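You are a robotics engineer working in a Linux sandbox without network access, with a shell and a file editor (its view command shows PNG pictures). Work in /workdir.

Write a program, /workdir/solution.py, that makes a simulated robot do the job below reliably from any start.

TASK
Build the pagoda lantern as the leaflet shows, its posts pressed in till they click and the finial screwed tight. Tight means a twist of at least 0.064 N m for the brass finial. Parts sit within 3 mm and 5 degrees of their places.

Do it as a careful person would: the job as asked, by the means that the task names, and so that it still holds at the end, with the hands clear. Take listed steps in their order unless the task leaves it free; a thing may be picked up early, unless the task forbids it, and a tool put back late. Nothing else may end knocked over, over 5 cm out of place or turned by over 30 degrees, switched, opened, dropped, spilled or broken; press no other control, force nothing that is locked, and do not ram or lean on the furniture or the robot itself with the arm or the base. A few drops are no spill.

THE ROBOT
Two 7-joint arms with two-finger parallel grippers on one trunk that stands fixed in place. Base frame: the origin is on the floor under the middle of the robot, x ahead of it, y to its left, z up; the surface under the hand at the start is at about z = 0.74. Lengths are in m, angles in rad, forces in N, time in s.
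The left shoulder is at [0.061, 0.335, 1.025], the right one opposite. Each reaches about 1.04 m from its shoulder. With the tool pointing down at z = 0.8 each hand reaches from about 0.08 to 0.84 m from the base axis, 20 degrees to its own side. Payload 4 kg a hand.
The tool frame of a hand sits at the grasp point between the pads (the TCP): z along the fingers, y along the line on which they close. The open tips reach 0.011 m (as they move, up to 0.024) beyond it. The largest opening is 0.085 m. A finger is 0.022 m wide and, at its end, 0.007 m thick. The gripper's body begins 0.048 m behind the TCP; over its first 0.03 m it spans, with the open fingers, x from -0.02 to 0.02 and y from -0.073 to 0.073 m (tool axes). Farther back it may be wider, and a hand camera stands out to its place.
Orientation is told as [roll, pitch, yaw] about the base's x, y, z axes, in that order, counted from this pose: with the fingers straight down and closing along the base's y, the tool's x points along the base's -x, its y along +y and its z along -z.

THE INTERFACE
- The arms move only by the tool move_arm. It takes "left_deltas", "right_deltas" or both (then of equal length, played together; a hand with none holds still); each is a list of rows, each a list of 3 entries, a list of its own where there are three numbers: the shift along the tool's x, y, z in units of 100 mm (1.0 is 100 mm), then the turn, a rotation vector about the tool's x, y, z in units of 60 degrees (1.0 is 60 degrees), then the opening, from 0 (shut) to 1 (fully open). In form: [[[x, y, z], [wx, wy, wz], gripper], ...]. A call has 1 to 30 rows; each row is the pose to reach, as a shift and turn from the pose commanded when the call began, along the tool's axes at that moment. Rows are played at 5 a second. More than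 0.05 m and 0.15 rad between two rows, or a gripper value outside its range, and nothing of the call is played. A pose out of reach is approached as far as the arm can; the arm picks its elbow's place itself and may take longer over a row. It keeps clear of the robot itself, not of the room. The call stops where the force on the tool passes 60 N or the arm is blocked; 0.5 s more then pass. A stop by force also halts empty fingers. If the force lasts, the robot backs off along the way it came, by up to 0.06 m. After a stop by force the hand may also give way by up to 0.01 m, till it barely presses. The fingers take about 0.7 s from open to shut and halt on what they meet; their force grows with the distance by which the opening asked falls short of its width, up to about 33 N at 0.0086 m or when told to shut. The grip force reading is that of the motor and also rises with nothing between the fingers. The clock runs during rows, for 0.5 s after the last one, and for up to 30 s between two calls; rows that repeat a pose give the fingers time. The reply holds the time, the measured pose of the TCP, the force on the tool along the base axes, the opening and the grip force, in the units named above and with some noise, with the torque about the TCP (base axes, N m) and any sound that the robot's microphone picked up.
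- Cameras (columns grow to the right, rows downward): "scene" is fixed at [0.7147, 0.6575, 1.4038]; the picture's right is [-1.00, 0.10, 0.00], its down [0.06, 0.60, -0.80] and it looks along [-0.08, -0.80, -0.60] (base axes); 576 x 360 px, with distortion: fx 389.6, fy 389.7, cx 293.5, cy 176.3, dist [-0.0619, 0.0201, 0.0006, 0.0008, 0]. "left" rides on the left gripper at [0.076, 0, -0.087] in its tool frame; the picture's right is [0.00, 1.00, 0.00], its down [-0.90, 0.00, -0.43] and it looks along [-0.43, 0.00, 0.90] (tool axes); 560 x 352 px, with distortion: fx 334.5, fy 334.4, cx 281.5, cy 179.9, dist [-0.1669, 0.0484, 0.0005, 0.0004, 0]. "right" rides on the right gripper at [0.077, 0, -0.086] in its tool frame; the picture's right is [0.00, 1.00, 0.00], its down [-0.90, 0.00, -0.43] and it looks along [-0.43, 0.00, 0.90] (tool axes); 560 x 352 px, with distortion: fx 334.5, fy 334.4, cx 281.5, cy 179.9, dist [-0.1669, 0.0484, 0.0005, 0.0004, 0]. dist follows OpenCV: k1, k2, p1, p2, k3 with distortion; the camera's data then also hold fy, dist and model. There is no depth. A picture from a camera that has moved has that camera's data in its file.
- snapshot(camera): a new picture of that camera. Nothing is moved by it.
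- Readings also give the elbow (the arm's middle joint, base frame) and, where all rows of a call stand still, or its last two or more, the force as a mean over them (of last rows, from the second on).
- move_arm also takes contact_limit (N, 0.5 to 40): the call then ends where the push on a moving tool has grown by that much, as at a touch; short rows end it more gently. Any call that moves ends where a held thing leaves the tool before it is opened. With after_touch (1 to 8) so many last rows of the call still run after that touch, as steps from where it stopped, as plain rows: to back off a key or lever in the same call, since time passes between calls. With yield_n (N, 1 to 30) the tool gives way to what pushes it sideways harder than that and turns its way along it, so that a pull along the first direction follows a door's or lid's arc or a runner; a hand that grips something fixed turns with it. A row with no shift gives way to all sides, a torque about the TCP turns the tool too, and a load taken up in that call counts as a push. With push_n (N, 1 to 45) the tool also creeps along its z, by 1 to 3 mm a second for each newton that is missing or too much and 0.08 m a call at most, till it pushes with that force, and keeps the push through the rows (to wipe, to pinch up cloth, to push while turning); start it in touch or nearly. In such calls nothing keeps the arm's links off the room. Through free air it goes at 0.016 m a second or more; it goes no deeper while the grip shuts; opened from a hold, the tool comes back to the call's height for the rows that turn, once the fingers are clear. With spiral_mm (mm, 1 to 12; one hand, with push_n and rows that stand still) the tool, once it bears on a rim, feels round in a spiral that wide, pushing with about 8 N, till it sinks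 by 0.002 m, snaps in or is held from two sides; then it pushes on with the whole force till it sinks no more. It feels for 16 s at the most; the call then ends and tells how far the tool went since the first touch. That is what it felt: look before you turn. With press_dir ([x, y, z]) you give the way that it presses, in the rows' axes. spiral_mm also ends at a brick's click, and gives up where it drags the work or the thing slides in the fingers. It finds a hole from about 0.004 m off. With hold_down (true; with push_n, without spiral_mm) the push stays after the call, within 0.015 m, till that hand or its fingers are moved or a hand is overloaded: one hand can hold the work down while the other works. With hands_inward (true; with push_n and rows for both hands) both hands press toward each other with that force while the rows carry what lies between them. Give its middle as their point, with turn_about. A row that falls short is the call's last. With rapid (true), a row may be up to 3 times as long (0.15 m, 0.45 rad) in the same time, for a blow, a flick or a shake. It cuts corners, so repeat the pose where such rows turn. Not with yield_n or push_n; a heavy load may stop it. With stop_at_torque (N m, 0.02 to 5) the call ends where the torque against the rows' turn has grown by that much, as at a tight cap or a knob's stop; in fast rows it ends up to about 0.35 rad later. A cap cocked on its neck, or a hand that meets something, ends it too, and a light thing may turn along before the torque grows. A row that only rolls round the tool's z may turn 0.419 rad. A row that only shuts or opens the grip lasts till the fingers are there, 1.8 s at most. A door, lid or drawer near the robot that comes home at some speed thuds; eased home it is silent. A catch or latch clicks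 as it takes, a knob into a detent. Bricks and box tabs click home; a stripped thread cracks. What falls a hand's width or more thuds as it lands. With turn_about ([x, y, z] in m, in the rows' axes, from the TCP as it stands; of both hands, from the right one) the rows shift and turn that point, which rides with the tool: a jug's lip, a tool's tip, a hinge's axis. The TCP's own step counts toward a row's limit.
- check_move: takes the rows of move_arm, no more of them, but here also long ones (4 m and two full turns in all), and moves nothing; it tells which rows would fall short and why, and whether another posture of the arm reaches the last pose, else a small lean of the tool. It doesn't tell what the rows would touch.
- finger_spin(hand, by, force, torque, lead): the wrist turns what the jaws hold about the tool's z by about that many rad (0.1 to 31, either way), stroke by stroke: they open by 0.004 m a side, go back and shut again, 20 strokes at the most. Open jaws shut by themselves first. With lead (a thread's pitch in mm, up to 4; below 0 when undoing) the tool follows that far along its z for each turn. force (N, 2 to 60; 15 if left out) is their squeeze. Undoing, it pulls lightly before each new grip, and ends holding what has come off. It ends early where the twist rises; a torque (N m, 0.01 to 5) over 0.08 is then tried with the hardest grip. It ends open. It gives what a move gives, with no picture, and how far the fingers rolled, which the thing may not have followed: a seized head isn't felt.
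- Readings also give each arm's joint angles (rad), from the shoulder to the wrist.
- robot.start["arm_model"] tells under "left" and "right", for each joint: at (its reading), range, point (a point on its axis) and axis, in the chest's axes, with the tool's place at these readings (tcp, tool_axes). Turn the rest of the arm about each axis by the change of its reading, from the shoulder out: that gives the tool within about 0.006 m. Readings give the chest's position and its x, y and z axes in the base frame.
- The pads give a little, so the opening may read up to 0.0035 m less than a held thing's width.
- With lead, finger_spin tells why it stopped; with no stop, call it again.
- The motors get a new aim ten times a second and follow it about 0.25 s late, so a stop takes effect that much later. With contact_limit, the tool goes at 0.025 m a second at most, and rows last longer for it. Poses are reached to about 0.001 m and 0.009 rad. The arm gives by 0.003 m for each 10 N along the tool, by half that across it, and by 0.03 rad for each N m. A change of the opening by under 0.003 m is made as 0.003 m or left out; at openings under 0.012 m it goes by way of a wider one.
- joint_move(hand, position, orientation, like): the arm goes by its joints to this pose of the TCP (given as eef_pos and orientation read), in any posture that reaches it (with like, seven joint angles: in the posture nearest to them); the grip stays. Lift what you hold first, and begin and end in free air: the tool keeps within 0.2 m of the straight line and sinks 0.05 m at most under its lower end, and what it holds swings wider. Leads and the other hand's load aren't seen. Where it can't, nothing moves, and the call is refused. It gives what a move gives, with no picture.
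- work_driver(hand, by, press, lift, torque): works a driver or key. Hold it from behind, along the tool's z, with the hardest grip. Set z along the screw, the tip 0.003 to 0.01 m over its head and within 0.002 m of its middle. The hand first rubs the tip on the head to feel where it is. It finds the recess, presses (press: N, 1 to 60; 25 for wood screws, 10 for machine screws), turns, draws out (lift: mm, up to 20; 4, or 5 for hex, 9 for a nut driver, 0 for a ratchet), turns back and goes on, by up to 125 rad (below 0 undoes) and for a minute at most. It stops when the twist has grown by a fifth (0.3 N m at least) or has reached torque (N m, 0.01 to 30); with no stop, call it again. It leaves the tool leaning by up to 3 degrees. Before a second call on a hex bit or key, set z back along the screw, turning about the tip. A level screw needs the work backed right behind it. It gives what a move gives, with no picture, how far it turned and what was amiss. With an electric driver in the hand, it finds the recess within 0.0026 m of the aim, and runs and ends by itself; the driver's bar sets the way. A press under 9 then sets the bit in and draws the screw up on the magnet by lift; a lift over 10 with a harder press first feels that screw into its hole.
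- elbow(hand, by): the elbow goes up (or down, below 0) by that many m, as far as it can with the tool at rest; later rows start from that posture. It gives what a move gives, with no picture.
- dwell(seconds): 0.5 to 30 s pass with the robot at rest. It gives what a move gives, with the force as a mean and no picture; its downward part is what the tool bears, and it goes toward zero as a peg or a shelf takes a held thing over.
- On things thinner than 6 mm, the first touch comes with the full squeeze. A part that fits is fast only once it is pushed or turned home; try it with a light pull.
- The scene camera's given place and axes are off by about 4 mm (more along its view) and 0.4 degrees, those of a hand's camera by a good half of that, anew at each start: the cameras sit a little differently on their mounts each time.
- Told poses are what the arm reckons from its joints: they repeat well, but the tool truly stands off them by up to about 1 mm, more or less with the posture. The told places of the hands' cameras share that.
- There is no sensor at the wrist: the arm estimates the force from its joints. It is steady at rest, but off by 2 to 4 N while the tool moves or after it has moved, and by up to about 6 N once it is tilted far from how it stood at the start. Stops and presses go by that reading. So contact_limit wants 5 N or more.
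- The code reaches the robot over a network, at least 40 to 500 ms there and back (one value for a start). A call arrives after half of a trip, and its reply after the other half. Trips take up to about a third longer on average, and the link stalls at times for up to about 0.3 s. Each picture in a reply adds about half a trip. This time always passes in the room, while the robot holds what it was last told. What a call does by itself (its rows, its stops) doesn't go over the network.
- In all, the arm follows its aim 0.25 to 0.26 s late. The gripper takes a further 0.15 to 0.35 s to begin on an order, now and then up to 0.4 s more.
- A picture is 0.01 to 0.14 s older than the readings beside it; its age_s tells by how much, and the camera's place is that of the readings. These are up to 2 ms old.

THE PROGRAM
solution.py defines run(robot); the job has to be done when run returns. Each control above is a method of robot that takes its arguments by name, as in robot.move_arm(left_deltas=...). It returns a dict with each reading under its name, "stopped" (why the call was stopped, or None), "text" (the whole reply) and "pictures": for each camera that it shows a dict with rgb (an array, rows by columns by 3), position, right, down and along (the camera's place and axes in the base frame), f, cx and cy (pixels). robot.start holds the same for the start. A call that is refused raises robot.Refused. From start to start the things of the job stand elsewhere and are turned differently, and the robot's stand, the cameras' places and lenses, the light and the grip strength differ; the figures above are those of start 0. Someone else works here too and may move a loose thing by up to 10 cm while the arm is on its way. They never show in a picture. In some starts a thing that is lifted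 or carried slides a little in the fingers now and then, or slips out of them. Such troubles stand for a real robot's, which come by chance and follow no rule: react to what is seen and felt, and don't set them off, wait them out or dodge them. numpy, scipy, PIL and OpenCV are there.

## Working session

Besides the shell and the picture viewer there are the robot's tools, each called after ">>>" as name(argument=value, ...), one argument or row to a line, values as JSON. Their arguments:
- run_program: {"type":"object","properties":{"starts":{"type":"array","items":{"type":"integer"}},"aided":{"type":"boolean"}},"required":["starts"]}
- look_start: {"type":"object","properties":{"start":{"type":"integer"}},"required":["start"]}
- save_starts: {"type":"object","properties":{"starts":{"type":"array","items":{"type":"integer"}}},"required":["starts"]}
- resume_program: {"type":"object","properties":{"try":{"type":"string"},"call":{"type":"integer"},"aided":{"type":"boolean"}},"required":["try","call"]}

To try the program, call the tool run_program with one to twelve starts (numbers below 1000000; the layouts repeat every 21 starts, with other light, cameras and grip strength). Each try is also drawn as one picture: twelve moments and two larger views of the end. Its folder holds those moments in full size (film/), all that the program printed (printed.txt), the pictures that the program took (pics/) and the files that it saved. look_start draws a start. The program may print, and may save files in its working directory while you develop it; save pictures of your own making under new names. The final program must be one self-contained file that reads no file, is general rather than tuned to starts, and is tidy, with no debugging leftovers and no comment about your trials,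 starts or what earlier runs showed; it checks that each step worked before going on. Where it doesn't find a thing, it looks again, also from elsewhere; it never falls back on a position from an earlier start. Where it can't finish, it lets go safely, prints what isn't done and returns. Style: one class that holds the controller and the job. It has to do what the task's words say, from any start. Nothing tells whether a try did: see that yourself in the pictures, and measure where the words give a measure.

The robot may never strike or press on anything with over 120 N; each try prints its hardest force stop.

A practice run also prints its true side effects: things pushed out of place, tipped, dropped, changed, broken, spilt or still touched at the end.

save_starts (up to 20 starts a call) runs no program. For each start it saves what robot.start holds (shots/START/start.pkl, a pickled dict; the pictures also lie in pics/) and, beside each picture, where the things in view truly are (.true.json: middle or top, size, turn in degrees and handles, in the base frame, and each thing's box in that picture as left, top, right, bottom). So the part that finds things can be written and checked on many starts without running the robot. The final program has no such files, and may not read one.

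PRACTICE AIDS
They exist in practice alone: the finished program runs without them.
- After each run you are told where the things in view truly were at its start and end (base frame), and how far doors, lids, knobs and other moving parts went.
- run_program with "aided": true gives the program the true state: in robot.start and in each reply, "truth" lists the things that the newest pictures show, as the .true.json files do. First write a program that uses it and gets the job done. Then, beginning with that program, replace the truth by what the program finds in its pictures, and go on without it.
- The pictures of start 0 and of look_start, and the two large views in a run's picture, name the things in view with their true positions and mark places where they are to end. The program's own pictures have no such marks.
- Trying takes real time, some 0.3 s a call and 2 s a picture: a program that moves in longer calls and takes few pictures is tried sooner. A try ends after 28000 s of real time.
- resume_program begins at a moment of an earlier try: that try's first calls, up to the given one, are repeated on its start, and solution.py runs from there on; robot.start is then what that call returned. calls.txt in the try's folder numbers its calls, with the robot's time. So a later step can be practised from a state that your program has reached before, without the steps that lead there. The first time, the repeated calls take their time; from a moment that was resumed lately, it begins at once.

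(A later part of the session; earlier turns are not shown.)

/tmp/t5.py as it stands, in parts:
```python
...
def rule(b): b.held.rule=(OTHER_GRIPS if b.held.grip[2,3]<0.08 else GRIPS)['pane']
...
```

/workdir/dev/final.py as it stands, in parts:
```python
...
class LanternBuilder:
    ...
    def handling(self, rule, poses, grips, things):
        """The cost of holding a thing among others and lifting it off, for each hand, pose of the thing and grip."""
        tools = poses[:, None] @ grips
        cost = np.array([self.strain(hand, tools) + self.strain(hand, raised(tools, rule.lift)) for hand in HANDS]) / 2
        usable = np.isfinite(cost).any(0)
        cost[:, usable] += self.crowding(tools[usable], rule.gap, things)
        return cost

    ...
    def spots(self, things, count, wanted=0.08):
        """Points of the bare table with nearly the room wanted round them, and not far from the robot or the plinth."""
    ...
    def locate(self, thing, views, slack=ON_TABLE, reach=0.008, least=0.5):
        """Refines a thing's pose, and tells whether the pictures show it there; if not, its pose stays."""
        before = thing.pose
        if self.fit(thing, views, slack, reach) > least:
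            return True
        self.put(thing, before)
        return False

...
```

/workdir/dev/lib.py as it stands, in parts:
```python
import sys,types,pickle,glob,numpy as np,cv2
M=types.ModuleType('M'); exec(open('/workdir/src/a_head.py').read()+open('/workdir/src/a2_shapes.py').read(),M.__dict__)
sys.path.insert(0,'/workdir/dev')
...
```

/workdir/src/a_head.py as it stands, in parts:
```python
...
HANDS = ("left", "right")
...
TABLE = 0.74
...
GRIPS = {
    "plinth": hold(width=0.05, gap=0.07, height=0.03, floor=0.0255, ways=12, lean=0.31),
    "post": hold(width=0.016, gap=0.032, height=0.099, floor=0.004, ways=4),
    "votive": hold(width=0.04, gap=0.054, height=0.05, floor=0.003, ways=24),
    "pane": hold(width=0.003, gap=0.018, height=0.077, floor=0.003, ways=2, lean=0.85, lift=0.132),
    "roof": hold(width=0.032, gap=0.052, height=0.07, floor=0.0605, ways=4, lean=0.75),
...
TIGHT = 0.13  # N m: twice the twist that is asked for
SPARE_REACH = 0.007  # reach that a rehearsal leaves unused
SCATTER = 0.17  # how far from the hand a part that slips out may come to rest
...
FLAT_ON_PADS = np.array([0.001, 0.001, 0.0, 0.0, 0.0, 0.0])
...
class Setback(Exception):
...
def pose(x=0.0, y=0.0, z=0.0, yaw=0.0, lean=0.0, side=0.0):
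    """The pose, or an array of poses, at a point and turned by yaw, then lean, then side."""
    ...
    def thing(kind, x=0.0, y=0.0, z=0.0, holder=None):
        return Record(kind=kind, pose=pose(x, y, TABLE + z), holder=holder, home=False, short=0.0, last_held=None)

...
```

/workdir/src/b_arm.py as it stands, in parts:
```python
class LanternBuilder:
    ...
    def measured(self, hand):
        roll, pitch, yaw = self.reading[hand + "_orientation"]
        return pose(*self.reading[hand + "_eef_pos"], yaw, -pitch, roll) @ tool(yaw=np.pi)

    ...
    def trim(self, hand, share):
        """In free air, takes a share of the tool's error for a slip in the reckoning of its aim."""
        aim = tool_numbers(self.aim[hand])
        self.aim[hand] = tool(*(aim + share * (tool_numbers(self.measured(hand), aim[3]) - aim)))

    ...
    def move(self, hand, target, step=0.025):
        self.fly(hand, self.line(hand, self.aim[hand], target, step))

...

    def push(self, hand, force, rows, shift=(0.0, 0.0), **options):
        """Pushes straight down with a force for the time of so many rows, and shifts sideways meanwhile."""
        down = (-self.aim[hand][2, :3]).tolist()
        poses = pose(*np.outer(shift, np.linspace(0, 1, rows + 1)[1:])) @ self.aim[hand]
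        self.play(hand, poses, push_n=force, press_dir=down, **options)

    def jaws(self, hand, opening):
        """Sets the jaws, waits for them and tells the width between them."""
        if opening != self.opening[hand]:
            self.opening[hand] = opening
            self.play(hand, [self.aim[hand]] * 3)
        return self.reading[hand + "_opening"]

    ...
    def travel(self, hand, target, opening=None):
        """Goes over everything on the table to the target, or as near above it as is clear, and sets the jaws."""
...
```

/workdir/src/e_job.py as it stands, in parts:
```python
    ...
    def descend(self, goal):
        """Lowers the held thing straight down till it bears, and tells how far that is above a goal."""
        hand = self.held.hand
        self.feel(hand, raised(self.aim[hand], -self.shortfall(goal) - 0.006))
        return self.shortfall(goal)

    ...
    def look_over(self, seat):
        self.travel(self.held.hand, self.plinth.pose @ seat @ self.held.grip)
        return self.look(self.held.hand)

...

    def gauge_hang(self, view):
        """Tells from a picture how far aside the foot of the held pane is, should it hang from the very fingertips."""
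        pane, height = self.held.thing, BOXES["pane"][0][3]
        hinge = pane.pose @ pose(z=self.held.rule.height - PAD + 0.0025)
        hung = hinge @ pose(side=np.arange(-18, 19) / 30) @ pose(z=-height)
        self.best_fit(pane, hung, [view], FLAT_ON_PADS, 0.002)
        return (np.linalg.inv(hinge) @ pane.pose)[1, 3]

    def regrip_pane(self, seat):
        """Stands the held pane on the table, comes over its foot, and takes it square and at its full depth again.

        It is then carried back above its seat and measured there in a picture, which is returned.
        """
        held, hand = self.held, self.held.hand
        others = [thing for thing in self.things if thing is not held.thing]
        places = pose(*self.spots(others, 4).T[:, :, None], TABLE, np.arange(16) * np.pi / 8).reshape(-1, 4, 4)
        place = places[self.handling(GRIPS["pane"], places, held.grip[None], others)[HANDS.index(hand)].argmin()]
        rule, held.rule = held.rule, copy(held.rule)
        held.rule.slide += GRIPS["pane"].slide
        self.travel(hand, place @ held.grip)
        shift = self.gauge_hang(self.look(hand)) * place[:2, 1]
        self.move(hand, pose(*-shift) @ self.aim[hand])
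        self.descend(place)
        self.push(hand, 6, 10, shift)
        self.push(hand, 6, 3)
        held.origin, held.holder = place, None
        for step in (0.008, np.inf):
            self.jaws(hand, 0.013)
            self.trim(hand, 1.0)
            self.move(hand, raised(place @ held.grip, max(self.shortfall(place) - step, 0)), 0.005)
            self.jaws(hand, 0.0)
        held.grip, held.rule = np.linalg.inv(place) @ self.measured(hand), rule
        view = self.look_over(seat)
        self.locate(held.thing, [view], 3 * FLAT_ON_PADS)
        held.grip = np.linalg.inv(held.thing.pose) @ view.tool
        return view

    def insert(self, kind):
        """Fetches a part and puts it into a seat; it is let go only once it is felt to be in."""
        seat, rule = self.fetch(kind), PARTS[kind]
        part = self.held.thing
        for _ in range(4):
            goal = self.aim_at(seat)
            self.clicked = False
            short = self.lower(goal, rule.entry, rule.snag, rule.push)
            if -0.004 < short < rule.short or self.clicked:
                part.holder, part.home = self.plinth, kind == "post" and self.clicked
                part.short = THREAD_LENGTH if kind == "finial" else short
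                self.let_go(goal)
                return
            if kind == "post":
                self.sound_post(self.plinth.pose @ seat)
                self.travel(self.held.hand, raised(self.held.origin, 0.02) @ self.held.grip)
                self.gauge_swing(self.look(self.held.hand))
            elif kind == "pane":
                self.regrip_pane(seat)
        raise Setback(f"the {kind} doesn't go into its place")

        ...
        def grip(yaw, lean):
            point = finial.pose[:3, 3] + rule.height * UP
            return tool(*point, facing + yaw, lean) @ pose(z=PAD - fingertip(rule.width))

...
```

```bash
cd /workdir; cat src/d1_fit.py src/d2_find.py src/d3_fallen.py
```

```text
    # ---------------------------------------------------------------- fitting shapes to pictures

    def look(self, hand):
        """Takes a picture with a hand's camera; a held thing is taken to have moved along with that camera."""
        self.call("snapshot", camera=hand)
        picture = self.reading["pictures"][hand]
        lens = np.array([[picture["f"], 0, picture["cx"]], [0, picture["fy"], picture["cy"]], [0, 0, 1]])
        view = Record(hand=hand, rgb=picture["rgb"].astype(np.float32), told=told_camera(picture), lens=lens,
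                      distortion=np.array(picture["dist"], float), opening=self.reading[hand + "_opening"],
                      tool=self.measured(hand))
        if self.held:
            self.held.thing.pose = view.told @ self.rig[hand] @ np.linalg.inv(self.held.grip)
            self.held.grip = np.linalg.inv(self.held.thing.pose) @ view.tool
        self.rig[hand] = np.linalg.inv(view.told) @ view.tool
        return view

    def camera(self, view):
        return view.told @ self.mount[view.hand]

    def sample(self, view, pixels):
        """The picture's colours at pixels, balanced so that the table is grey."""
        columns, rows = np.moveaxis(pixels.astype(np.float32), -1, 0)
        colours = cv2.remap(view.rgb, columns, rows, cv2.INTER_LINEAR, borderMode=cv2.BORDER_REPLICATE)
        return colours * self.balance[view.hand]

    def scene(self, view, things):
        """The bodies in a picture: the given things, then all others, then the hand."""
        others = [other for other in self.things if not any(other is thing for thing in things)]
        return [(thing.pose, SHAPES[thing.kind]) for thing in things + others] + [(view.tool, hand_shape(view.opening))]

    def outline(self, view, things):
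        """Points on the things' visible outlines, with their pixels, normals and the colours on both sides."""
        camera, points, tangents, inner = self.camera(view), [], [], []
        for thing in things:
            for piece in SHAPES[thing.kind]:
                corners = placed(thing.pose, piece.points)
                local = (corners - camera[:3, 3]) @ camera[:3, :3]
                if piece.sharp and local[:, 2].min() > 0.02:
                    flat = (local[:, :2] / local[:, 2:] * view.lens[0, 0]).astype(np.float32)
                    ring = cv2.convexHull(flat, returnPoints=False).ravel()
                    ring = np.append(ring, ring[0])
                    lengths = np.append(0, np.cumsum(np.linalg.norm(np.diff(flat[ring], axis=0), axis=1)))
                    side, share = np.divmod(np.interp(np.arange(1, lengths[-1], 3), lengths, range(len(ring))), 1)
                    start, end = corners[ring[side.astype(int)]], corners[ring[side.astype(int) + 1]]
                    points += list(start + share[:, None] * (end - start))
                    tangents += list(unit(end - start))
                    inner += [piece.colour] * len(side)
        points, tangents, inner = np.reshape(points, (-1, 3)), np.reshape(tangents, (-1, 3)), np.array(inner, "U5")
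        pixels = project(view, camera, points)
        normals = unit(project(view, camera, points + 1e-4 * tangents) - pixels) @ [[0, -1], [1, 0]]
        shown = np.flatnonzero(((pixels > 3) & (pixels < np.array(view.rgb.shape[1::-1]) - 4)).all(1))
        outer = inner.copy()
        if len(shown):
            probes = pixels[shown] + np.array([-1.6, 0.3, 2.0])[:, None, None] * normals[shown]
            hits = cast(camera[:3, 3], rays_through(view, camera, probes), self.scene(view, things))
            owner, colour, depth = (hit.reshape(3, -1) for hit in hits)
            outer[shown] = colour[2]
            far = np.linalg.norm(points[shown] - camera[:3, 3], axis=1)
            shown = shown[(owner[0] < len(things)) & (colour[0] == inner[shown]) & (depth[0] > far - 0.03)
                          & (colour[1:] != inner[shown]).all(0) & (colour != "hand").all(0)]
        return Record(points=points[shown], pixels=pixels[shown], normals=normals[shown],
                      inner=inner[shown], outer=outer[shown])

    def edges(self, view, things, reach):
        """Looks across the things' outlines, as far as the reach, for the edges that the picture has."""
        marks = self.outline(view, things)
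        marks.found = np.zeros(len(marks.points), bool)
        if not len(marks.points):
            return marks
        far = np.linalg.norm(marks.points.mean(0) - view.told[:3, 3])
        span = max(reach * view.lens[0, 0] / far, 2.0)
        steps = np.arange(-span - 1.5, span + 1.51, 0.25)
        lines = marks.pixels[:, None] + steps[:, None] * marks.normals[:, None]
        along = marks.normals[:, None, ::-1] * (1, -1)
        colours = sum(self.sample(view, lines + shift * along) for shift in (-1, 0, 1)) / 3
        change = np.zeros(colours[:, 12:, 0].shape)
        for names, sign in ((marks.inner, 1), (marks.outer, -1)):
            for name in set(names):
                like = likeness(colours[names == name], name or "table")
                change[names == name] += np.maximum(sign * (like[:, :-12] - like[:, 12:]), 0)
        slope = 4 * np.linalg.norm(gaussian_filter1d(colours, 2.4, axis=1, order=1), axis=-1)[:, 6:-6]
        peak = (slope[:, 1:-1] >= slope[:, :-2]) & (slope[:, 1:-1] > slope[:, 2:])
        strength = peak * (slope * np.minimum(change, 1))[:, 1:-1]
        best = (strength / (1 + (steps[7:-7] / span) ** 2)).argmax(1)
        before, at, after = (np.take_along_axis(slope, best[:, None] + step, 1)[:, 0] for step in range(3))
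        offsets = steps[best + 7] + 0.125 * (before - after) / np.minimum(before - 2 * at + after, -1e-6)
        marks.pixels = marks.pixels + offsets[:, None] * marks.normals
        marks.found = strength[np.arange(len(best)), best] > 4
        return marks

    def fit(self, thing, views, slack, reach=0.008, mount_slack=0.0):
        """Moves a thing and what it holds till their outlines lie on the pictures' edges; tells the share that does.

        The slack says how freely it shifts along, and turns about, the base's axes; the mount's slack says
        the same of the camera of the first view.
        """
        things = self.group(thing)
        hand, scales = views[0].hand, np.concatenate([slack, mount_slack * np.ones(6)])
        for share in (1, 0.6, 0.3, 0.1, 0.05):
            marks = [self.edges(view, things, share * reach) for view in views]
            pivot = pose(*middle(thing))

            def errors(change):
                motion, mount = pivot @ nudge(change[:6]) @ np.linalg.inv(pivot), nudge(change[6:])
                return np.concatenate([((project(view, self.camera(view) @ mount, placed(motion, mark.points))
                                         - mark.pixels) * mark.normals).sum(1)[mark.found]
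                                       for view, mark in zip(views, marks)])

            start, step = errors(np.zeros(12)), np.zeros(12)
            slopes = np.column_stack([(errors(0.01 * change) - start) / 0.01 for change in np.diag(scales)])
            for width in np.geomspace(max(2 * np.abs(start).mean() if len(start) else 0, 0.5), 0.4 + share, 8):
                weighted = slopes.T / (1 + ((start + slopes @ step) / width) ** 2)
                step = np.linalg.solve(weighted @ slopes + np.eye(12), -weighted @ start)
            left = errors(step * scales)
            self.put(thing, pivot @ nudge((step * scales)[:6]) @ np.linalg.inv(pivot) @ thing.pose)
            self.mount[hand] = self.mount[hand] @ nudge((step * scales)[6:])
        return (abs(left) < 1).sum() / max(sum(len(mark.found) for mark in marks), 20)

    def best_fit(self, thing, starts, views, slack, reach):
        """Fits a single part from each of several poses, leaves it at the best fit and tells that one's share."""
        fits = []
        for start in starts:
            thing.pose = start
            fits.append((self.fit(thing, views, slack, reach), thing.pose))
        share, thing.pose = max(fits, key=lambda fit: fit[0])
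        return share

    # ---------------------------------------------------------------- finding the things

    def group(self, thing):
        return [thing] + [other for other in self.things if other.holder is thing]

    def put(self, thing, where):
        motion = where @ np.linalg.inv(thing.pose)
        for member in self.group(thing):
            member.pose = motion @ member.pose

    def evidence(self, views, colour, height):
        """For each picture, how far every other cell of the map looks like a material, and which it shows."""
        likes, shown = [], []
        for view in views:
            camera = self.camera(view)
            pixels = project(view, camera, MAP_POINTS + height * UP)
            fingers = project(view, camera, placed(view.tool, np.array([[PAD, 0, fingertip(view.opening)]])))
            likes.append(likeness(self.sample(view, pixels), colour))
            shown.append(((pixels > 0) & (pixels < (view.rgb.shape[1] - 1, fingers[0, 1] - 2))).all(-1))
        return np.array(likes) * shown, np.array(shown)

    def matches(self, thing, stance, views):
        """The places at which the pictures have the colours of a thing in that stance, with their scores."""
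        half = int(np.linalg.norm(placed(stance, box_points(BOXES[thing.kind][0]))[:, :2], axis=1).max() / 2 / CELL) + 4
        x, y = np.mgrid[-half:half + 1, -half:half + 1] * 2 * CELL
        bodies = [(stance @ np.linalg.inv(thing.pose) @ member.pose, SHAPES[member.kind])
                  for member in self.group(thing) if member.kind != "pane"]
        rays = unit(np.stack([x, y, 0 * x + TABLE - 20], -1)).reshape(-1, 3)
        owner, colour, depth = (hits.reshape(x.shape) for hits in cast(20 * UP, rays, bodies))
        height = 20 - np.minimum(depth, 20)
        patches = [(colour == name) & (height // 0.012 == level) for name in COLOURS
                   for level in np.unique(height[colour == name] // 0.012)]
        total = sum(np.sqrt(patch.sum()) for patch in patches)
        rim = binary_dilation(owner >= 0, iterations=3) & ~binary_dilation(owner >= 0)
        layers = [(colour[patch][0], height[patch].mean(), patch / np.sqrt(patch.sum()) / total)
                  for patch in sorted(patches, key=np.sum)]
        layers += [(*layers[-1][:2], -0.5 * rim / rim.sum()), ("table", TABLE, 0.4 * rim / rim.sum())]
        yaws = np.arange(64) * np.pi / 32
        scores = np.zeros((len(yaws), *MAP_POINTS.shape[:2]), np.float32)
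        for name, level, weights in layers:
            likes, shown = self.evidence(views, name, level)
            mean = (likes.sum(0) / (shown.sum(0) + 0.3)).astype(np.float32)
            for score, yaw in zip(scores, yaws):
                turn = cv2.getRotationMatrix2D((half, half), np.degrees(yaw), 1)
                score += cv2.filter2D(mean, -1, cv2.warpAffine(weights, turn, x.shape))
        peaks = (scores > 0.45) & (scores == maximum_filter(scores, (25, 9, 9), mode="wrap"))
        return [(scores[way, row, column], pose(*MAP_POINTS[row, column, :2], 0.0, yaws[way] + turn) @ stance)
                for way, row, column in np.argwhere(peaks) for turn in ([0.0] if upright(stance) else [0.0, -0.5, 0.5])]

    def locate(self, thing, views, slack=ON_TABLE, reach=0.008, least=0.5):
        """Refines a thing's pose, and tells whether the pictures show it there; if not, its pose stays."""
        before = thing.pose
        if self.fit(thing, views, slack, reach) > least:
            return True
        self.put(thing, before)
        return False

    def find(self, thing, views):
        """Searches the whole table for a thing that is broad enough to stand out; tells whether it was found."""
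        if thing.kind in ("post", "pane"):
            return False
        matches = [match for stance in stances(thing.kind) for match in self.matches(thing, stance, views)]
        tried, best, share = [], thing.pose, 0.0
        for _, where in sorted(matches, key=lambda match: -match[0]):
            repeated = upright(where) and any(upright(other) and distance(where, other) < 0.012 for other in tried)
            if share < 0.75 and len(tried) < 60 and not repeated:
                tried.append(where)
                self.put(thing, where)
                fitting = self.fit(thing, views, ON_TABLE, min(max(BOXES[thing.kind][0]) / 4, 0.024))
                if fitting > share:
                    best, share = thing.pose, fitting
        self.put(thing, best)
        return share > 0.6

    def confirm(self, thing, view):
        """Makes sure from a close view that a thing is where it was, and refines its pose."""
        if not self.locate(thing.holder or thing, [view]):
            raise Setback(f"the {(thing.holder or thing).kind} is no longer where it was")
        if thing.holder and not self.locate(thing, [view], IN_PLACE, 0.003, 0.4):
            thing.holder = None
            raise Setback(f"the {thing.kind} is not in its place")

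    def view_of(self, hand, thing, yaw=0.0, lean=0.44):
        """Looks at a thing from nearby, with the hand turned and leaning as nearly like this as it can."""
        yaws, leans = (a.ravel() for a in np.meshgrid(np.arange(-13, 14) / 10, np.arange(-4, 18) / 20))
        targets = tool(*middle(thing), self.bearing(hand, thing.pose) + yaws, leans) @ pose(0.002, 0.0, -0.175)
        cost = 0.1 * self.strain(hand, raised(targets, 0.02), 0.55) + (yaws - yaw) ** 2 + 4 * (leans - lean) ** 2
        if not np.isfinite(cost).any():
            raise Setback(f"the {thing.kind} is out of reach")
        self.travel(hand, targets[cost.argmin()], FULL_OPENING)
        return self.look(hand)

    def views_round(self, hand, thing):
        return [self.view_of(hand, thing, *way) for way in ((-1.3, 0.25), (0.0, 0.7), (0.0, -0.1), (1.3, 0.25))]

    def overview(self, attempt):
        """Pictures of the whole table from above, taken from other places at each attempt."""
        shift = 0.03 * min(attempt, 1) * np.array([np.cos(2.4 * attempt), np.sin(2.4 * attempt)])
        views = []
        for hand in sorted(HANDS, key=lambda hand: -distance(self.aim[hand], self.rest_pose(hand))):
            for spot in ((0.5, 0.1), (0.66, 0.1), (0.66, 0.32), (0.5, 0.32)):
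                x, y = spot + shift
                self.travel(hand, tool(x, y * np.sign(self.shoulder[hand][1]), 1.08, 0.0, 0.5), FULL_OPENING)
                views.append(self.look(hand))
        return views

    def calibrate(self, views):
        """Finds each camera's colour cast from the table, and how it truly sits from views round the plinth."""
        for hand in HANDS:
            colours = np.concatenate([view.rgb[:200:4, ::4].reshape(-1, 3) for view in views if view.hand == hand])
            greys = colours[(colours.max(1) < 1.35 * colours.min(1)) & (colours.min(1) > 80)]
            self.balance[hand], self.mount[hand] = 160 / np.median(greys, 0), np.eye(4)
        matches = self.matches(self.plinth, pose(z=TABLE), views)
        if not matches:
            raise Setback("the plinth is not to be seen")
        self.plinth.pose = max(matches, key=lambda match: match[0])[1]
        for hand in (views[-1].hand, views[0].hand):
            own = [view for view in views if view.hand == hand] + self.views_round(hand, self.plinth)
            if self.fit(self.plinth, own, ON_TABLE, 0.012, ON_MOUNT) < 0.6:
                raise Setback("the plinth is no longer where it was")

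    def map_table(self, views):
        """Maps where the table is bare, and gives a height to all else on it that doesn't belong to the job."""
        self.clutter = np.full(MAP_SIZE, TABLE, np.float32)
        known = self.padded(self.heights(self.things), 0.012)[::2, ::2] > TABLE + 0.013
        grey = self.evidence(views, "table", TABLE)[0].max(0) > 0.5
        patches = label(binary_opening(grey | known, iterations=3))[0]
        table = patches == np.bincount(patches.ravel())[1:].argmax() + 1
        foreign = binary_opening(np.maximum.accumulate(table & ~known) & ~table, iterations=3)
        heights = foreign * np.minimum(0.05 + 1.2 * CELL * distance_transform_edt(foreign), 0.15)
        self.clutter += np.kron(heights, np.ones((2, 2)))
        self.bare = np.kron(table, np.ones((2, 2))) > 0

    def seek(self, thing, views):
        """Looks for a thing where it was, then where it may have fallen, then all over; tells whether it was found."""
        if thing.holder and (thing.holder is self.plinth or thing.last_held is None):
            return True
        before = thing.pose
        if self.locate(thing, views, IN_PLACE if thing.holder else ON_TABLE):
            return True
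        if self.find_seated(thing, views):
            thing.holder, thing.short = self.plinth, np.inf
            return True
        if self.recover(thing, views) or self.find(thing, views):
            thing.holder = None
            return True
        self.put(thing, before)
        return False

    def survey(self, attempt):
        """Looks the table over, and finds every thing that isn't where it was."""
        views = self.overview(attempt)
        if self.bare is None:
            self.calibrate(views)
        missing = [thing.kind for thing in self.things if not self.seek(thing, views)]
        if self.bare is None or not missing:
            self.map_table(views)
        if missing:
            raise Setback(f"the {missing[0]} is not to be seen")

    # ---------------------------------------------------------------- finding a part that has fallen

    def find_seated(self, thing, views):
        """Looks for a post or a pane in the free seats, and tells whether it has dropped into one."""
        for seat in self.free_seats(thing.kind, self.things) if thing.kind in ("post", "pane") else []:
            thing.pose = self.plinth.pose @ seat[0]
            if self.locate(thing, views, IN_PLACE, 0.003):
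                return True
        return False

    def surplus(self, thing, view):
        """A picture that is 1 where it has a thing's colour, 0 where something else accounts for that, else -1."""
        colour = SHAPES[thing.kind][0].colour
        covered = {name: np.zeros(view.rgb.shape[:2], np.uint8) for name in (colour, "hand")}
        for frame, solids in self.scene(view, [thing])[1:]:
            for piece in solids:
                if piece.colour in covered:
                    pixels = project(view, self.camera(view), placed(frame, piece.points)).round().astype(np.int32)
                    cv2.fillConvexPoly(covered[piece.colour], cv2.convexHull(pixels), 1)
        picture = 2 * likeness(view.rgb * self.balance[view.hand], colour) - 1
        picture = np.minimum(picture, ~binary_dilation(covered[colour], iterations=2))
        return np.where(covered["hand"], 0, picture).astype(np.float32)

    def search(self, thing, views):
        """The resting pose, near where a thing was last held, in which it best covers the surplus of its colour."""
        pictures, random = [self.surplus(thing, view) for view in views], np.random.default_rng(0)
        ground = self.heights([other for other in self.things if other is not thing])
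        body = solid("", np.vstack([piece.points for piece in SHAPES[thing.kind]]))
        points = random.uniform(body.points.min(0), body.points.max(0), (500, 3))
        points = points[(points @ body.planes[:, :3].T + body.planes[:, 3]).max(1) < 0][:100]
        centre = points.mean(0)
        points -= centre

        def seen(spots):
            for view, picture in zip(views, pictures):
                pixels = project(view, self.camera(view), spots).astype(np.float32)
                yield cv2.remap(picture, pixels, None, cv2.INTER_LINEAR), pixels - pixels.mean(1, keepdims=True)

        def scores(poses):
            cover = sum(values.mean(1) * np.sqrt(abs(np.linalg.det(pixels.transpose(0, 2, 1) @ pixels)))
                        for values, pixels in seen(placed(poses, points)))
            return cover * (1 - 20 * np.minimum(abs(self.headroom(poses, points, ground)), 0.02))

        floor = MAP_POINTS[np.linalg.norm(MAP_POINTS[..., :2] - thing.last_held, axis=-1) < SCATTER]
        spots = floor + (TABLE + np.arange(1, 28)[:, None, None] * 0.008) * UP
        seeds = spots.reshape(-1, 3)[np.argsort(-sum(values for values, _ in seen(spots)), axis=None)[:200]]
        yaw, roll = random.uniform(0, 2 * np.pi, (2, 6000))
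        lean = np.clip(random.uniform(-1, 2, 6000), 0, 1) * np.pi / 2
        poses = pose(*random.choice(seeds, 6000).T, yaw, lean) @ pose(*random.choice(points, 6000).T, roll)
        sizes = np.outer(np.linspace(0, 1, 20), np.repeat([0.01, 0.25], 3))
        for spread in np.geomspace(1, 0.05, 12):
            best = poses[np.argsort(-scores(poses))[:100]]
            steps = spread * sizes * random.normal(size=(100, 20, 6))
            poses = (best[:, None] @ pose(*np.moveaxis(steps, -1, 0))).reshape(-1, 4, 4)
        return best[0] @ pose(*-centre)

    def pin_down(self, thing, views):
        """Fits a roughly placed thing either end up, and tells the share of its outline that the pictures show.

        The votive's ends look alike; its top is taken to point up, or away from where it fell.
        """
        away = middle(thing) - (*thing.last_held, TABLE - 0.05)
        ends = sorted([thing.pose, thing.pose @ pose(z=BOXES[thing.kind][0][3], lean=np.pi)],
                      key=lambda end: -end[:3, 2] @ away)[:1 if thing.kind == "votive" else 2]
        starts = [end @ pose(yaw=roll) for end in ends for roll in (0.0, 0.5, 1.0)]
        share, best = self.best_fit(thing, starts, views, ANYHOW, 0.01), thing.pose
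        if upright(best):
            thing.pose = pose(*best[:3, 3], yaw_of(best))
            if not self.locate(thing, views, SLIDING, least=share - 0.05):
                thing.pose = best
        else:
            thing.pose = pose(*best[:3, 3], np.arctan2(-best[1, 2], -best[0, 2]), np.arccos(best[2, 2]))
        return share

    def recover(self, thing, views):
        """Looks for a part round where it was last held, however it lies, and tells whether it was found."""
        if thing.last_held is None or thing.kind in ("plinth", "pane"):
            return False
        thing.pose = self.search(thing, views)
        return (self.pin_down(thing, views) > 0.4
                and self.pin_down(thing, views + self.views_round(self.nearest_hand(thing), thing)) > 0.6)
```

```bash
cd /workdir; cat /tmp/exp.py; echo ------; cat /tmp/exp_old.py; echo -----; cat dev/mkresume.py; echo ----; cat dev/log.py; echo ----; cat dev/slip.py dev/slip2.py; echo; echo ---; cat dev/replay.py; ls runs | tail -30
```

```text
def _tell(s,what):
    hand=s.held.hand if s.held else 'right'
    z=s.measured(hand)[:3,3].round(4); f=s.reading[hand+'_contact_force']; o=s.reading[hand+'_opening']
    s.robot.snapshot(camera=hand)
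    t=[(x['centre'],x['tilt']) for x in _S.truth if x['name']=='fretwork pane' and np.hypot(*(np.array(x['centre'][:2])-z[:2]))<0.08]
    print('   ',what,'tcp',z,'F',f,'open',o,t)
def _regrip(self, seat):
    held, hand = self.held, self.held.hand
    others = [thing for thing in self.things if thing is not held.thing]
    places = pose(*self.spots(others, 4).T[:, :, None], TABLE, np.arange(16) * np.pi / 8).reshape(-1, 4, 4)
    place = places[self.handling(GRIPS["pane"], places, held.grip[None], others)[HANDS.index(hand)].argmin()]
    rule, held.rule = held.rule, copy(held.rule)
    held.rule.slide += GRIPS["pane"].slide
    _tell(self,'start')
    self.travel(hand, place @ held.grip); self.look(hand); _tell(self,'there')
    self.descend(place); _tell(self,'touch')
    self.push(hand, 6, 3); _tell(self,'pushed')
    self.opening[hand]=0.013
    self.push(hand, 6, 5); _tell(self,'opened')
    self.jaws(hand, 0.0); _tell(self,'shut')
    self.jaws(hand, 0.013); _tell(self,'opened')
    self.trim(hand, 1.0)
    self.move(hand, place @ held.grip, 0.005); _tell(self,'down')
    self.jaws(hand, 0.0); _tell(self,'shut')
    raise Setback('end of experiment')
LanternBuilder.regrip_pane=_regrip
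------

def _tell(s,what):
    hand=s.held.hand if s.held else 'right'
    z=s.measured(hand)[:3,3].round(4); f=s.reading[hand+'_contact_force']; o=s.reading[hand+'_opening']
    s.robot.snapshot(camera=hand)
    t=[(x['centre'],x['tilt']) for x in _S.truth if x['name']=='fretwork pane' and np.hypot(*(np.array(x['centre'][:2])-z[:2]))<0.08]
    print('   ',what,'tcp',z,'F',f,'open',o,t)
def _regrip(self, seat):
    held, hand = self.held, self.held.hand
    others = [thing for thing in self.things if thing is not held.thing]
    places = pose(*self.spots(others, 4).T[:, :, None], TABLE, np.arange(16) * np.pi / 8).reshape(-1, 4, 4)
    place = places[self.handling(GRIPS["pane"], places, held.grip[None], others)[HANDS.index(hand)].argmin()]
    rule, held.rule = held.rule, copy(held.rule)
    held.rule.slide += GRIPS["pane"].slide
    _tell(self,'start')
    self.travel(hand, place @ held.grip); self.look(hand); _tell(self,'there')
    self.descend(place); _tell(self,'touch')
    self.push(hand, 6, 3); _tell(self,'pushed')
    for step in (0.008, np.inf):
        self.jaws(hand, 0.013); _tell(self,'opened')
        self.trim(hand, 1.0)
        self.move(hand, raised(place @ held.grip, max(self.shortfall(place) - step, 0)), 0.005); _tell(self,'down')
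        self.jaws(hand, 0.0); _tell(self,'shut')
    raise Setback('end of experiment')
LanternBuilder.regrip_pane=_regrip
-----
"""usage: mkresume.py run n [stop]  -> dev/resume_tail.py ; state at view n (held part above its seat)"""
import sys,base64,zlib; sys.path.insert(0,'/workdir/dev')
from lib2 import *
run,n=sys.argv[1],int(sys.argv[2]); stop=len(sys.argv)>3
d=pickle.load(open('/workdir/runs/%s/v%03d.pkl'%(run,n),'rb')); p=pickle.load(open('/workdir/runs/%s/v%03d.pkl'%(run,n-1),'rb'))
st=pickle.load(open([f for f in sorted(glob.glob('/workdir/runs/%s/state*.pk'%run)) if int(f[-6:-3])<=n][-1],'rb'))
v=d['view']; S=dict(things=d['things'],held=d['held'],mount=d['mount'],balance=d['balance'],hand=v['hand'],rig=np.linalg.inv(v['told'])@v['tool'],origin=p['things'][d['held'][0]][1],clutter=st['clutter'],bare=st['bare'],shoulder=st['shoulder'])
open('/workdir/dev/resume_tail.py','w').write('''
import base64,zlib
_ST=_pk.loads(zlib.decompress(base64.b64decode(%r)))
def _init(s,robot):
    S=_ST; s.robot=robot; s.reading=robot.start; s.shoulder=S['shoulder']; s.aim={h:s.measured(h) for h in HANDS}
    s.opening={h:FULL_OPENING for h in HANDS}; s.opening[S['hand']]=0.0
    s.rig={S['hand']:S['rig']}; s.mount=S['mount']; s.balance=S['balance']; s.reach=REACH; s.clicked=False
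    s.things=[Record(kind=k,pose=p,holder=h,home=m,last_held=None,short=0) for k,p,h,m in S['things']]
    for t in s.things:
        if t.holder is not None: t.holder=s.things[t.holder]
    s.plinth=s.things[0]; s.clutter=S['clutter']; s.bare=S['bare']
    t=s.things[S['held'][0]]
    s.held=Record(hand=S['hand'],thing=t,grip=S['held'][1],origin=S['origin'],holder=[o for o in s.things if o.kind==t.kind+' block'][0],rule=(OTHER_GRIPS if S['held'][1][2,3]<0.08 else GRIPS)['pane'])
    ss=np.concatenate(seats(t.kind)); w=s.plinth.pose@ss; seat=ss[np.argmin(distance(w,t.pose)+abs(w[:,:3,:3]-t.pose[:3,:3]).sum((1,2)))]
    s.fetch=lambda k:seat
    try:
        s.insert(t.kind); s.finish_pane(t); t.home=True; print('Done with the held part')
    except Setback as e: print('Setback',e)
    del s.fetch
    if %r: s.build=lambda:None
LanternBuilder.__init__=_init
'''%(base64.b64encode(zlib.compress(pickle.dumps(S))),stop))
----


import pickle as _pk, time as _tm, builtins as _bi
_log=open('log.txt','w',buffering=1); _S=Record(n=0,truth=[],b=None,depth=0)
np.set_printoptions(suppress=True,linewidth=200)
def print(*a):
    _bi.print(*a,file=_log)
    if str(a[0]).startswith(('Not','Done','Setback')): _bi.print(*a)
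def _wrap(name,show):
    f=getattr(LanternBuilder,name)
    def g(self,*a,**k):
        _S.b=self; r=f(self,*a,**k); s=show(self,r,*a,**k)
        if s: print('%6.1f'%self.reading['time_s'],name,s)
        return r
    setattr(LanternBuilder,name,g)
def _call(self,r,control,**k):
    if control=='snapshot': return
    x=[l[:110] for l in self.reading['text'].split('\n') if not l.startswith(('left_','right_','left j','right j','chest','time_s')) and 'changed by as much' not in l and 'grown by' not in l]
    return x and control+' '+str(x)
_wrap('call',_call)
_q=open('q.txt','w',buffering=1)
def _cq(s,r,control,**k):
    h=k.get('hand') or k.get('camera') or ('left' if 'left_deltas' in k else 'right')
    _bi.print(h,s.reading['time_s'],*s.reading[h+'_joint angles'],*tool_numbers(s.measured(h)).round(4),s.reading[h+'_opening'],*s.reading[h+'_contact_force'],file=_q)
_wrap('call',_cq)
_NAMES={'lantern plinth':'plinth','grooved post':'post','post block':'post block','fretwork pane':'pane','pane block':'pane block','pink votive':'votive','pagoda roof':'roof','brass finial':'finial'}
class _Robot:
    def __init__(s,r): s._r=r
    def __getattr__(s,n): return getattr(s._r,n)
    def snapshot(s,**k):
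        r=s._r.snapshot(**k); _S.truth=r.get('truth') or []; return r
def _look(s,v,hand):
    _S.n+=1; v.n=_S.n; v.truth=_S.truth
    _pk.dump(dict(view={**vars(v),'rgb':v.rgb.astype(np.uint8)},time=s.reading['time_s'],mount=dict(s.mount),balance=dict(s.balance),
      things=[(t.kind,t.pose,None if t.holder is None else [o is t.holder for o in s.things].index(True),t.home) for t in s.things],
      held=s.held and ([o is s.held.thing for o in s.things].index(True),s.held.grip)),open('v%03d.pkl'%_S.n,'wb'))
_wrap('look',_look)
def _err(t,views):
    c=placed(t.pose,np.array([[0,0,BOXES[t.kind][-1][3]/2]]))[0]
    ts=[x for v in views for x in v.truth if _NAMES.get(x['name'])==t.kind]
    if not ts: return ''
    x=min(ts,key=lambda x:np.linalg.norm(c-x['centre'])); return 'err %s tilt %s'%(((c-x['centre'])*1e3).round(1),x['tilt'])
_fit=LanternBuilder.fit
def _f(s,t,views,slack,*a,**k):
    b=t.pose; q=_fit(s,t,views,slack,*a,**k)
    if (q>0.3 or len(views)==1) and slack is not ANYHOW: print('%6.1f'%s.reading['time_s'],'  fit v%d'%views[-1].n,t.kind,'q %.2f'%q,'d',((t.pose[:3,3]-b[:3,3])*1e3).round(1),_err(t,views))
    return q
LanternBuilder.fit=_f
_wrap('calibrate',lambda s,r,v:' '.join('%s %s %s'%(h,(s.mount[h][:3,3]*1e3).round(1),(Rotation.from_matrix(s.mount[h][:3,:3]).as_rotvec()*1e3).round(1)) for h in HANDS))
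def _map(s,r,v):
    h=s.heights(s.things); im=np.dstack([np.clip((h-TABLE)*1700,0,255),s.bare*120,(s.clutter>TABLE)*160]).astype(np.uint8); cv2.imwrite('map%03d.png'%_S.n,im[::-1,::-1])
    _pk.dump(dict(things=[(t.kind,t.pose,None if t.holder is None else [o is t.holder for o in s.things].index(True),t.home) for t in s.things],clutter=s.clutter,bare=s.bare,shoulder=s.shoulder),open('state%03d.pk'%_S.n,'wb'))
    return 'cpu %.0f'%_tm.process_time()
_wrap('map_table',_map)
_wrap('take',lambda s,r,p:'%s %s %s cost %.1f %s op %.4f cpu %.0f'%(p.thing.kind,p.hand,r,p.cost,tool_numbers(s.aim[p.hand]).round(3).tolist(),s.reading[p.hand+'_opening'],_tm.process_time()))
_wrap('descend',lambda s,r,g:'short %.1f off %s'%(r*1e3,(((s.measured(s.held.hand)@np.linalg.inv(s.held.grip))[:2,3]-g[:2,3])*1e3).round(1)))
_wrap('lower',lambda s,r,*a,**k:'%s short %.1f %s'%(s.held.thing.kind,r*1e3,tool_numbers(s.aim[s.held.hand]).round(3).tolist()))
_wrap('press',lambda s,r,p,*a:'%s height %.1f %s'%(p.kind,r*1e3,s.clicked))
_wrap('push',lambda s,r,h,f,*a,**k:'%s F %s'%(f,s.reading[h+'_contact_force']))
_wrap('put_aside',lambda s,r,t,*a:'%s -> %s %s up %.2f'%(t.kind,r,t.pose[:3,3].round(3),t.pose[2,2]))
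_wrap('bring_plinth_into_reach',lambda s,r:'%s %.2f cpu %.0f'%(s.plinth.pose[:3,3].round(3),yaw_of(s.plinth.pose),_tm.process_time()))
_wrap('unwind',lambda s,r,h:'%s q %s'%(h,s.reading[h+'_joint angles']))
_wrap('pin_down',lambda s,r,t,v:'%s %.2f up %.2f %s %s'%(t.kind,r,t.pose[2,2],middle(t).round(3),_err(t,v)))
_wrap('find',lambda s,r,t,v:s.bare is not None and '%s %s'%(t.kind,r))
_run=run
def run(robot):
    try: _run(_Robot(robot))
    except Exception:
        import traceback; print(traceback.format_exc()); _bi.print('CRASH',traceback.format_exc()[-300:])
_wrap('regrip_pane',lambda s,r,*a:'op %s'%s.reading[s.held.hand+'_opening'])
----

# ---- dev: emulated slips.  _S.drop = row of the next carry at which the jaws loosen
_S.drop=None
_play=LanternBuilder.play
def _p(s,hand,poses,**o):
    if _S.drop is None or not s.held or o or len(poses)<4 or s.held.thing.kind=='plinth': return _play(s,hand,poses,**o)
    k=min(_S.drop,len(poses)-1,24); _S.drop=None
    part=np.array(list(poses[:k+3])+[poses[min(k+2,len(poses)-1)]]*2)
    w=GRIPS[s.held.thing.kind].width+0.004
    rows=[[(10*st[:3,3]).tolist(),(Rotation.from_matrix(st[:3,:3]).as_rotvec()*3/np.pi).tolist(),(0.0 if i<k-1 else w/FULL_OPENING)] for i,st in enumerate(np.linalg.inv(s.aim[hand])@part)]
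    s.call('move_arm',**{hand+'_deltas':rows}); s.aim[hand]=s.measured(hand)
    print('EMULATED drop of',s.held.thing.kind,'row',k,tool_numbers(s.aim[hand]).round(3))
    _play(s,hand,[s.aim[hand]]*4)
    return True
LanternBuilder.play=_p
def _rng(s): return np.random.default_rng(int(s.robot.start['pictures']['left']['rgb'].sum())%100000)

# ---- dev: one emulated slip per listed kind
_take=LanternBuilder.take
def _t(s,plan):
    if not hasattr(_S,'todo'):
        _S.rng=_rng(s); _S.todo={k:int(_S.rng.integers(n)) for k,n in _KINDS.items()}
    r=_take(s,plan); k=plan.thing.kind
    if r and k in _S.todo:
        _S.todo[k]-=1
        if _S.todo[k]==-1: _S.drop=int(_S.rng.integers(5,12))
    return r
LanternBuilder.take=_t

---
"""views rebuilt from the pictures of a clean run, with the calibration of a logging run of the same start"""
import sys,json; sys.path.insert(0,'/workdir/dev')
from lib2 import *
from t_same import mk
def builder(logrun,state='state016.pk'):
    b=mk(F,'/workdir/runs/%s/%s'%(logrun,state)); b0,_=load(logrun,17); b.mount=b0.mount; b.balance=b0.balance; b.rig={}
    for n in (1,8):
        _,v=load(logrun,n); b.rig[v.hand]=np.linalg.inv(v.told)@v.tool
    return b
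def view(b,run,n,opening=0.085):
    f=glob.glob('/workdir/runs/%s/pics/%03d_*.json'%(run,n))[0]; p=json.load(open(f)); hand=f.split('_')[-1][:-5]
    lens=np.array([[p['f'],0,p['cx']],[0,p['fy'],p['cy']],[0,0,1]]); told=told_camera(p)
    return Record(hand=hand,rgb=cv2.imread(f[:-4]+'png')[...,::-1].astype(np.float32),told=told,lens=lens,distortion=np.array(p['dist'],float),opening=opening,tool=told@b.rig[hand],n=n,truth=[])
050_start162
050_start163
050_start164
050_start165
050_start166
050_start167
050_start168
050_start169
050_start170
050_start171
050_start172
050_start173
051_start174
051_start175
051_start176
051_start177
051_start178
051_start179
051_start180
051_start181
051_start182
051_start183
051_start184
051_start185
052_start174
052_start175
052_start181
052_start185
053_start181
054_start181
```

```bash
cd /workdir; python3 - <<'E'
import re
p='src/e_job.py'; s=open(p).read()
a=s.index('    def gauge_hang(self, view):'); b=s.index('    def insert(self, kind):')
s=s[:a]+'''    def regrip_pane(self, seat):
        """Stands the held pane on the table, and takes it square and at its full depth again.

        The jaws open during a push, so that they sink round the pane before it can topple. The pane is then
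        carried back above its seat and measured there in a picture, which is returned.
        """
        held, hand = self.held, self.held.hand
        others = [thing for thing in self.things if thing is not held.thing]
        places = pose(*self.spots(others, 4).T[:, :, None], TABLE, np.arange(16) * np.pi / 8).reshape(-1, 4, 4)
        place = places[self.handling(GRIPS["pane"], places, held.grip[None], others)[HANDS.index(hand)].argmin()]
        rule, held.rule = held.rule, copy(held.rule)
        held.rule.slide += GRIPS["pane"].slide
        self.travel(hand, place @ held.grip)
        self.descend(place)
        self.push(hand, 6, 3)
        held.origin, held.holder, self.opening[hand] = place, None, PANE_PLAY
        self.push(hand, 6, 5)
        self.jaws(hand, 0.0)
        self.jaws(hand, PANE_PLAY)
        self.trim(hand, 1.0)
        self.move(hand, place @ held.grip, 0.005)
        self.jaws(hand, 0.0)
        held.grip, held.rule = np.linalg.inv(place) @ self.measured(hand), rule
        view = self.look_over(seat)
        self.locate(held.thing, [view], 3 * FLAT_ON_PADS)
        held.grip = np.linalg.inv(held.thing.pose) @ view.tool
        return view

'''+s[b:]
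open(p,'w').write(s)
p='src/b_arm.py'; s=open(p).read()
a=s.index('    def push(self'); b=s.index('    def jaws(self')
old=open('dev/src_052/b_arm.py').read(); oa=old.index('    def push(self'); ob=old.index('    def jaws(self')
s=s[:a]+old[oa:ob]+s[b:]
open(p,'w').write(s)
p='src/a_head.py'; s=open(p).read()
s=s.replace('''SPARE_REACH =''','''PANE_PLAY = 0.013  # an opening of the jaws in which a standing pane is free but can't topple
SPARE_REACH =''',1)
open(p,'w').write(s)
E
diff dev/src_052/b_arm.py src/b_arm.py; dev/mk.sh; python3 dev/lint.py; for r in 031_start91 026_start54 042_start140; do ls runs/$r | head -5; grep -n "pane" runs/$r/log.txt | tail -8; done
```

```text
1514 solution.py
unused run 1513
unused __init__ 363
unused local free_seats {'self'}
unused local matches {'score'}
no docstring: ['wrap', 'unit', 'raised', 'distance', 'yaw_of', 'upright', 'middle', 'run', 'thing', '__init__', 'measured', 'bearing', 'nearest_hand', 'move', 'rest_pose', 'rest', 'camera', 'group', 'put', 'views_round', 'shortfall', 'look_over', 'undone', 'level', 'seen', 'scores', 'grip', 'least_lean', 'turn', 'errors']
calls.txt
film
film.png
log.txt
map016.png
136:Setback: the pane is not to be seen
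141: 700.4   fit v83 pane block q 0.76 d [0.2 0.1 0. ] err [-0.2  0.9  0. ] tilt 0
143: 700.4 find pane False
144:Setback: the pane is not to be seen
149: 748.2   fit v91 pane block q 0.75 d [-0.4 -0.2  0. ] err [-0.6  0.7  0. ] tilt 0
151: 748.2 find pane False
152:Setback: the pane is not to be seen
153:Not done: roof, finial, pane, pane, pane
calls.txt
film
film.png
log.txt
map016.png
175: 745.4   fit v102 pane block q 0.62 d [ 0.1 -0.2  0. ] err [ 1.2  0.1 -0. ] tilt 0
177: 745.4   fit v102 pane q 0.31 d [1.8 0.1 0. ] err [  8.9 109.8  25. ] tilt 90
178: 745.4 find pane False
179:Setback: the pane is not to be seen
183: 781.9   fit v110 pane block q 0.56 d [-0.   0.2  0. ] err [ 1.2  0.2 -0. ] tilt 0
185: 781.9 find pane False
186:Setback: the pane is not to be seen
187:Not done: roof, finial, pane
calls.txt
film
film.png
log.txt
map016.png
185:Setback: the pane is not to be seen
189: 751.3   fit v111 pane block q 0.73 d [ 0.2 -0.3  0. ] err [ 0.2 -0.2 -0. ] tilt 0
191: 751.3 find pane False
192:Setback: the pane is not to be seen
196: 783.0   fit v119 pane block q 0.69 d [-0.1  0.1  0. ] err [ 0.1 -0.1 -0. ] tilt 0
198: 783.0 find pane False
199:Setback: the pane is not to be seen
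200:Not done: roof, finial, pane, pane
```

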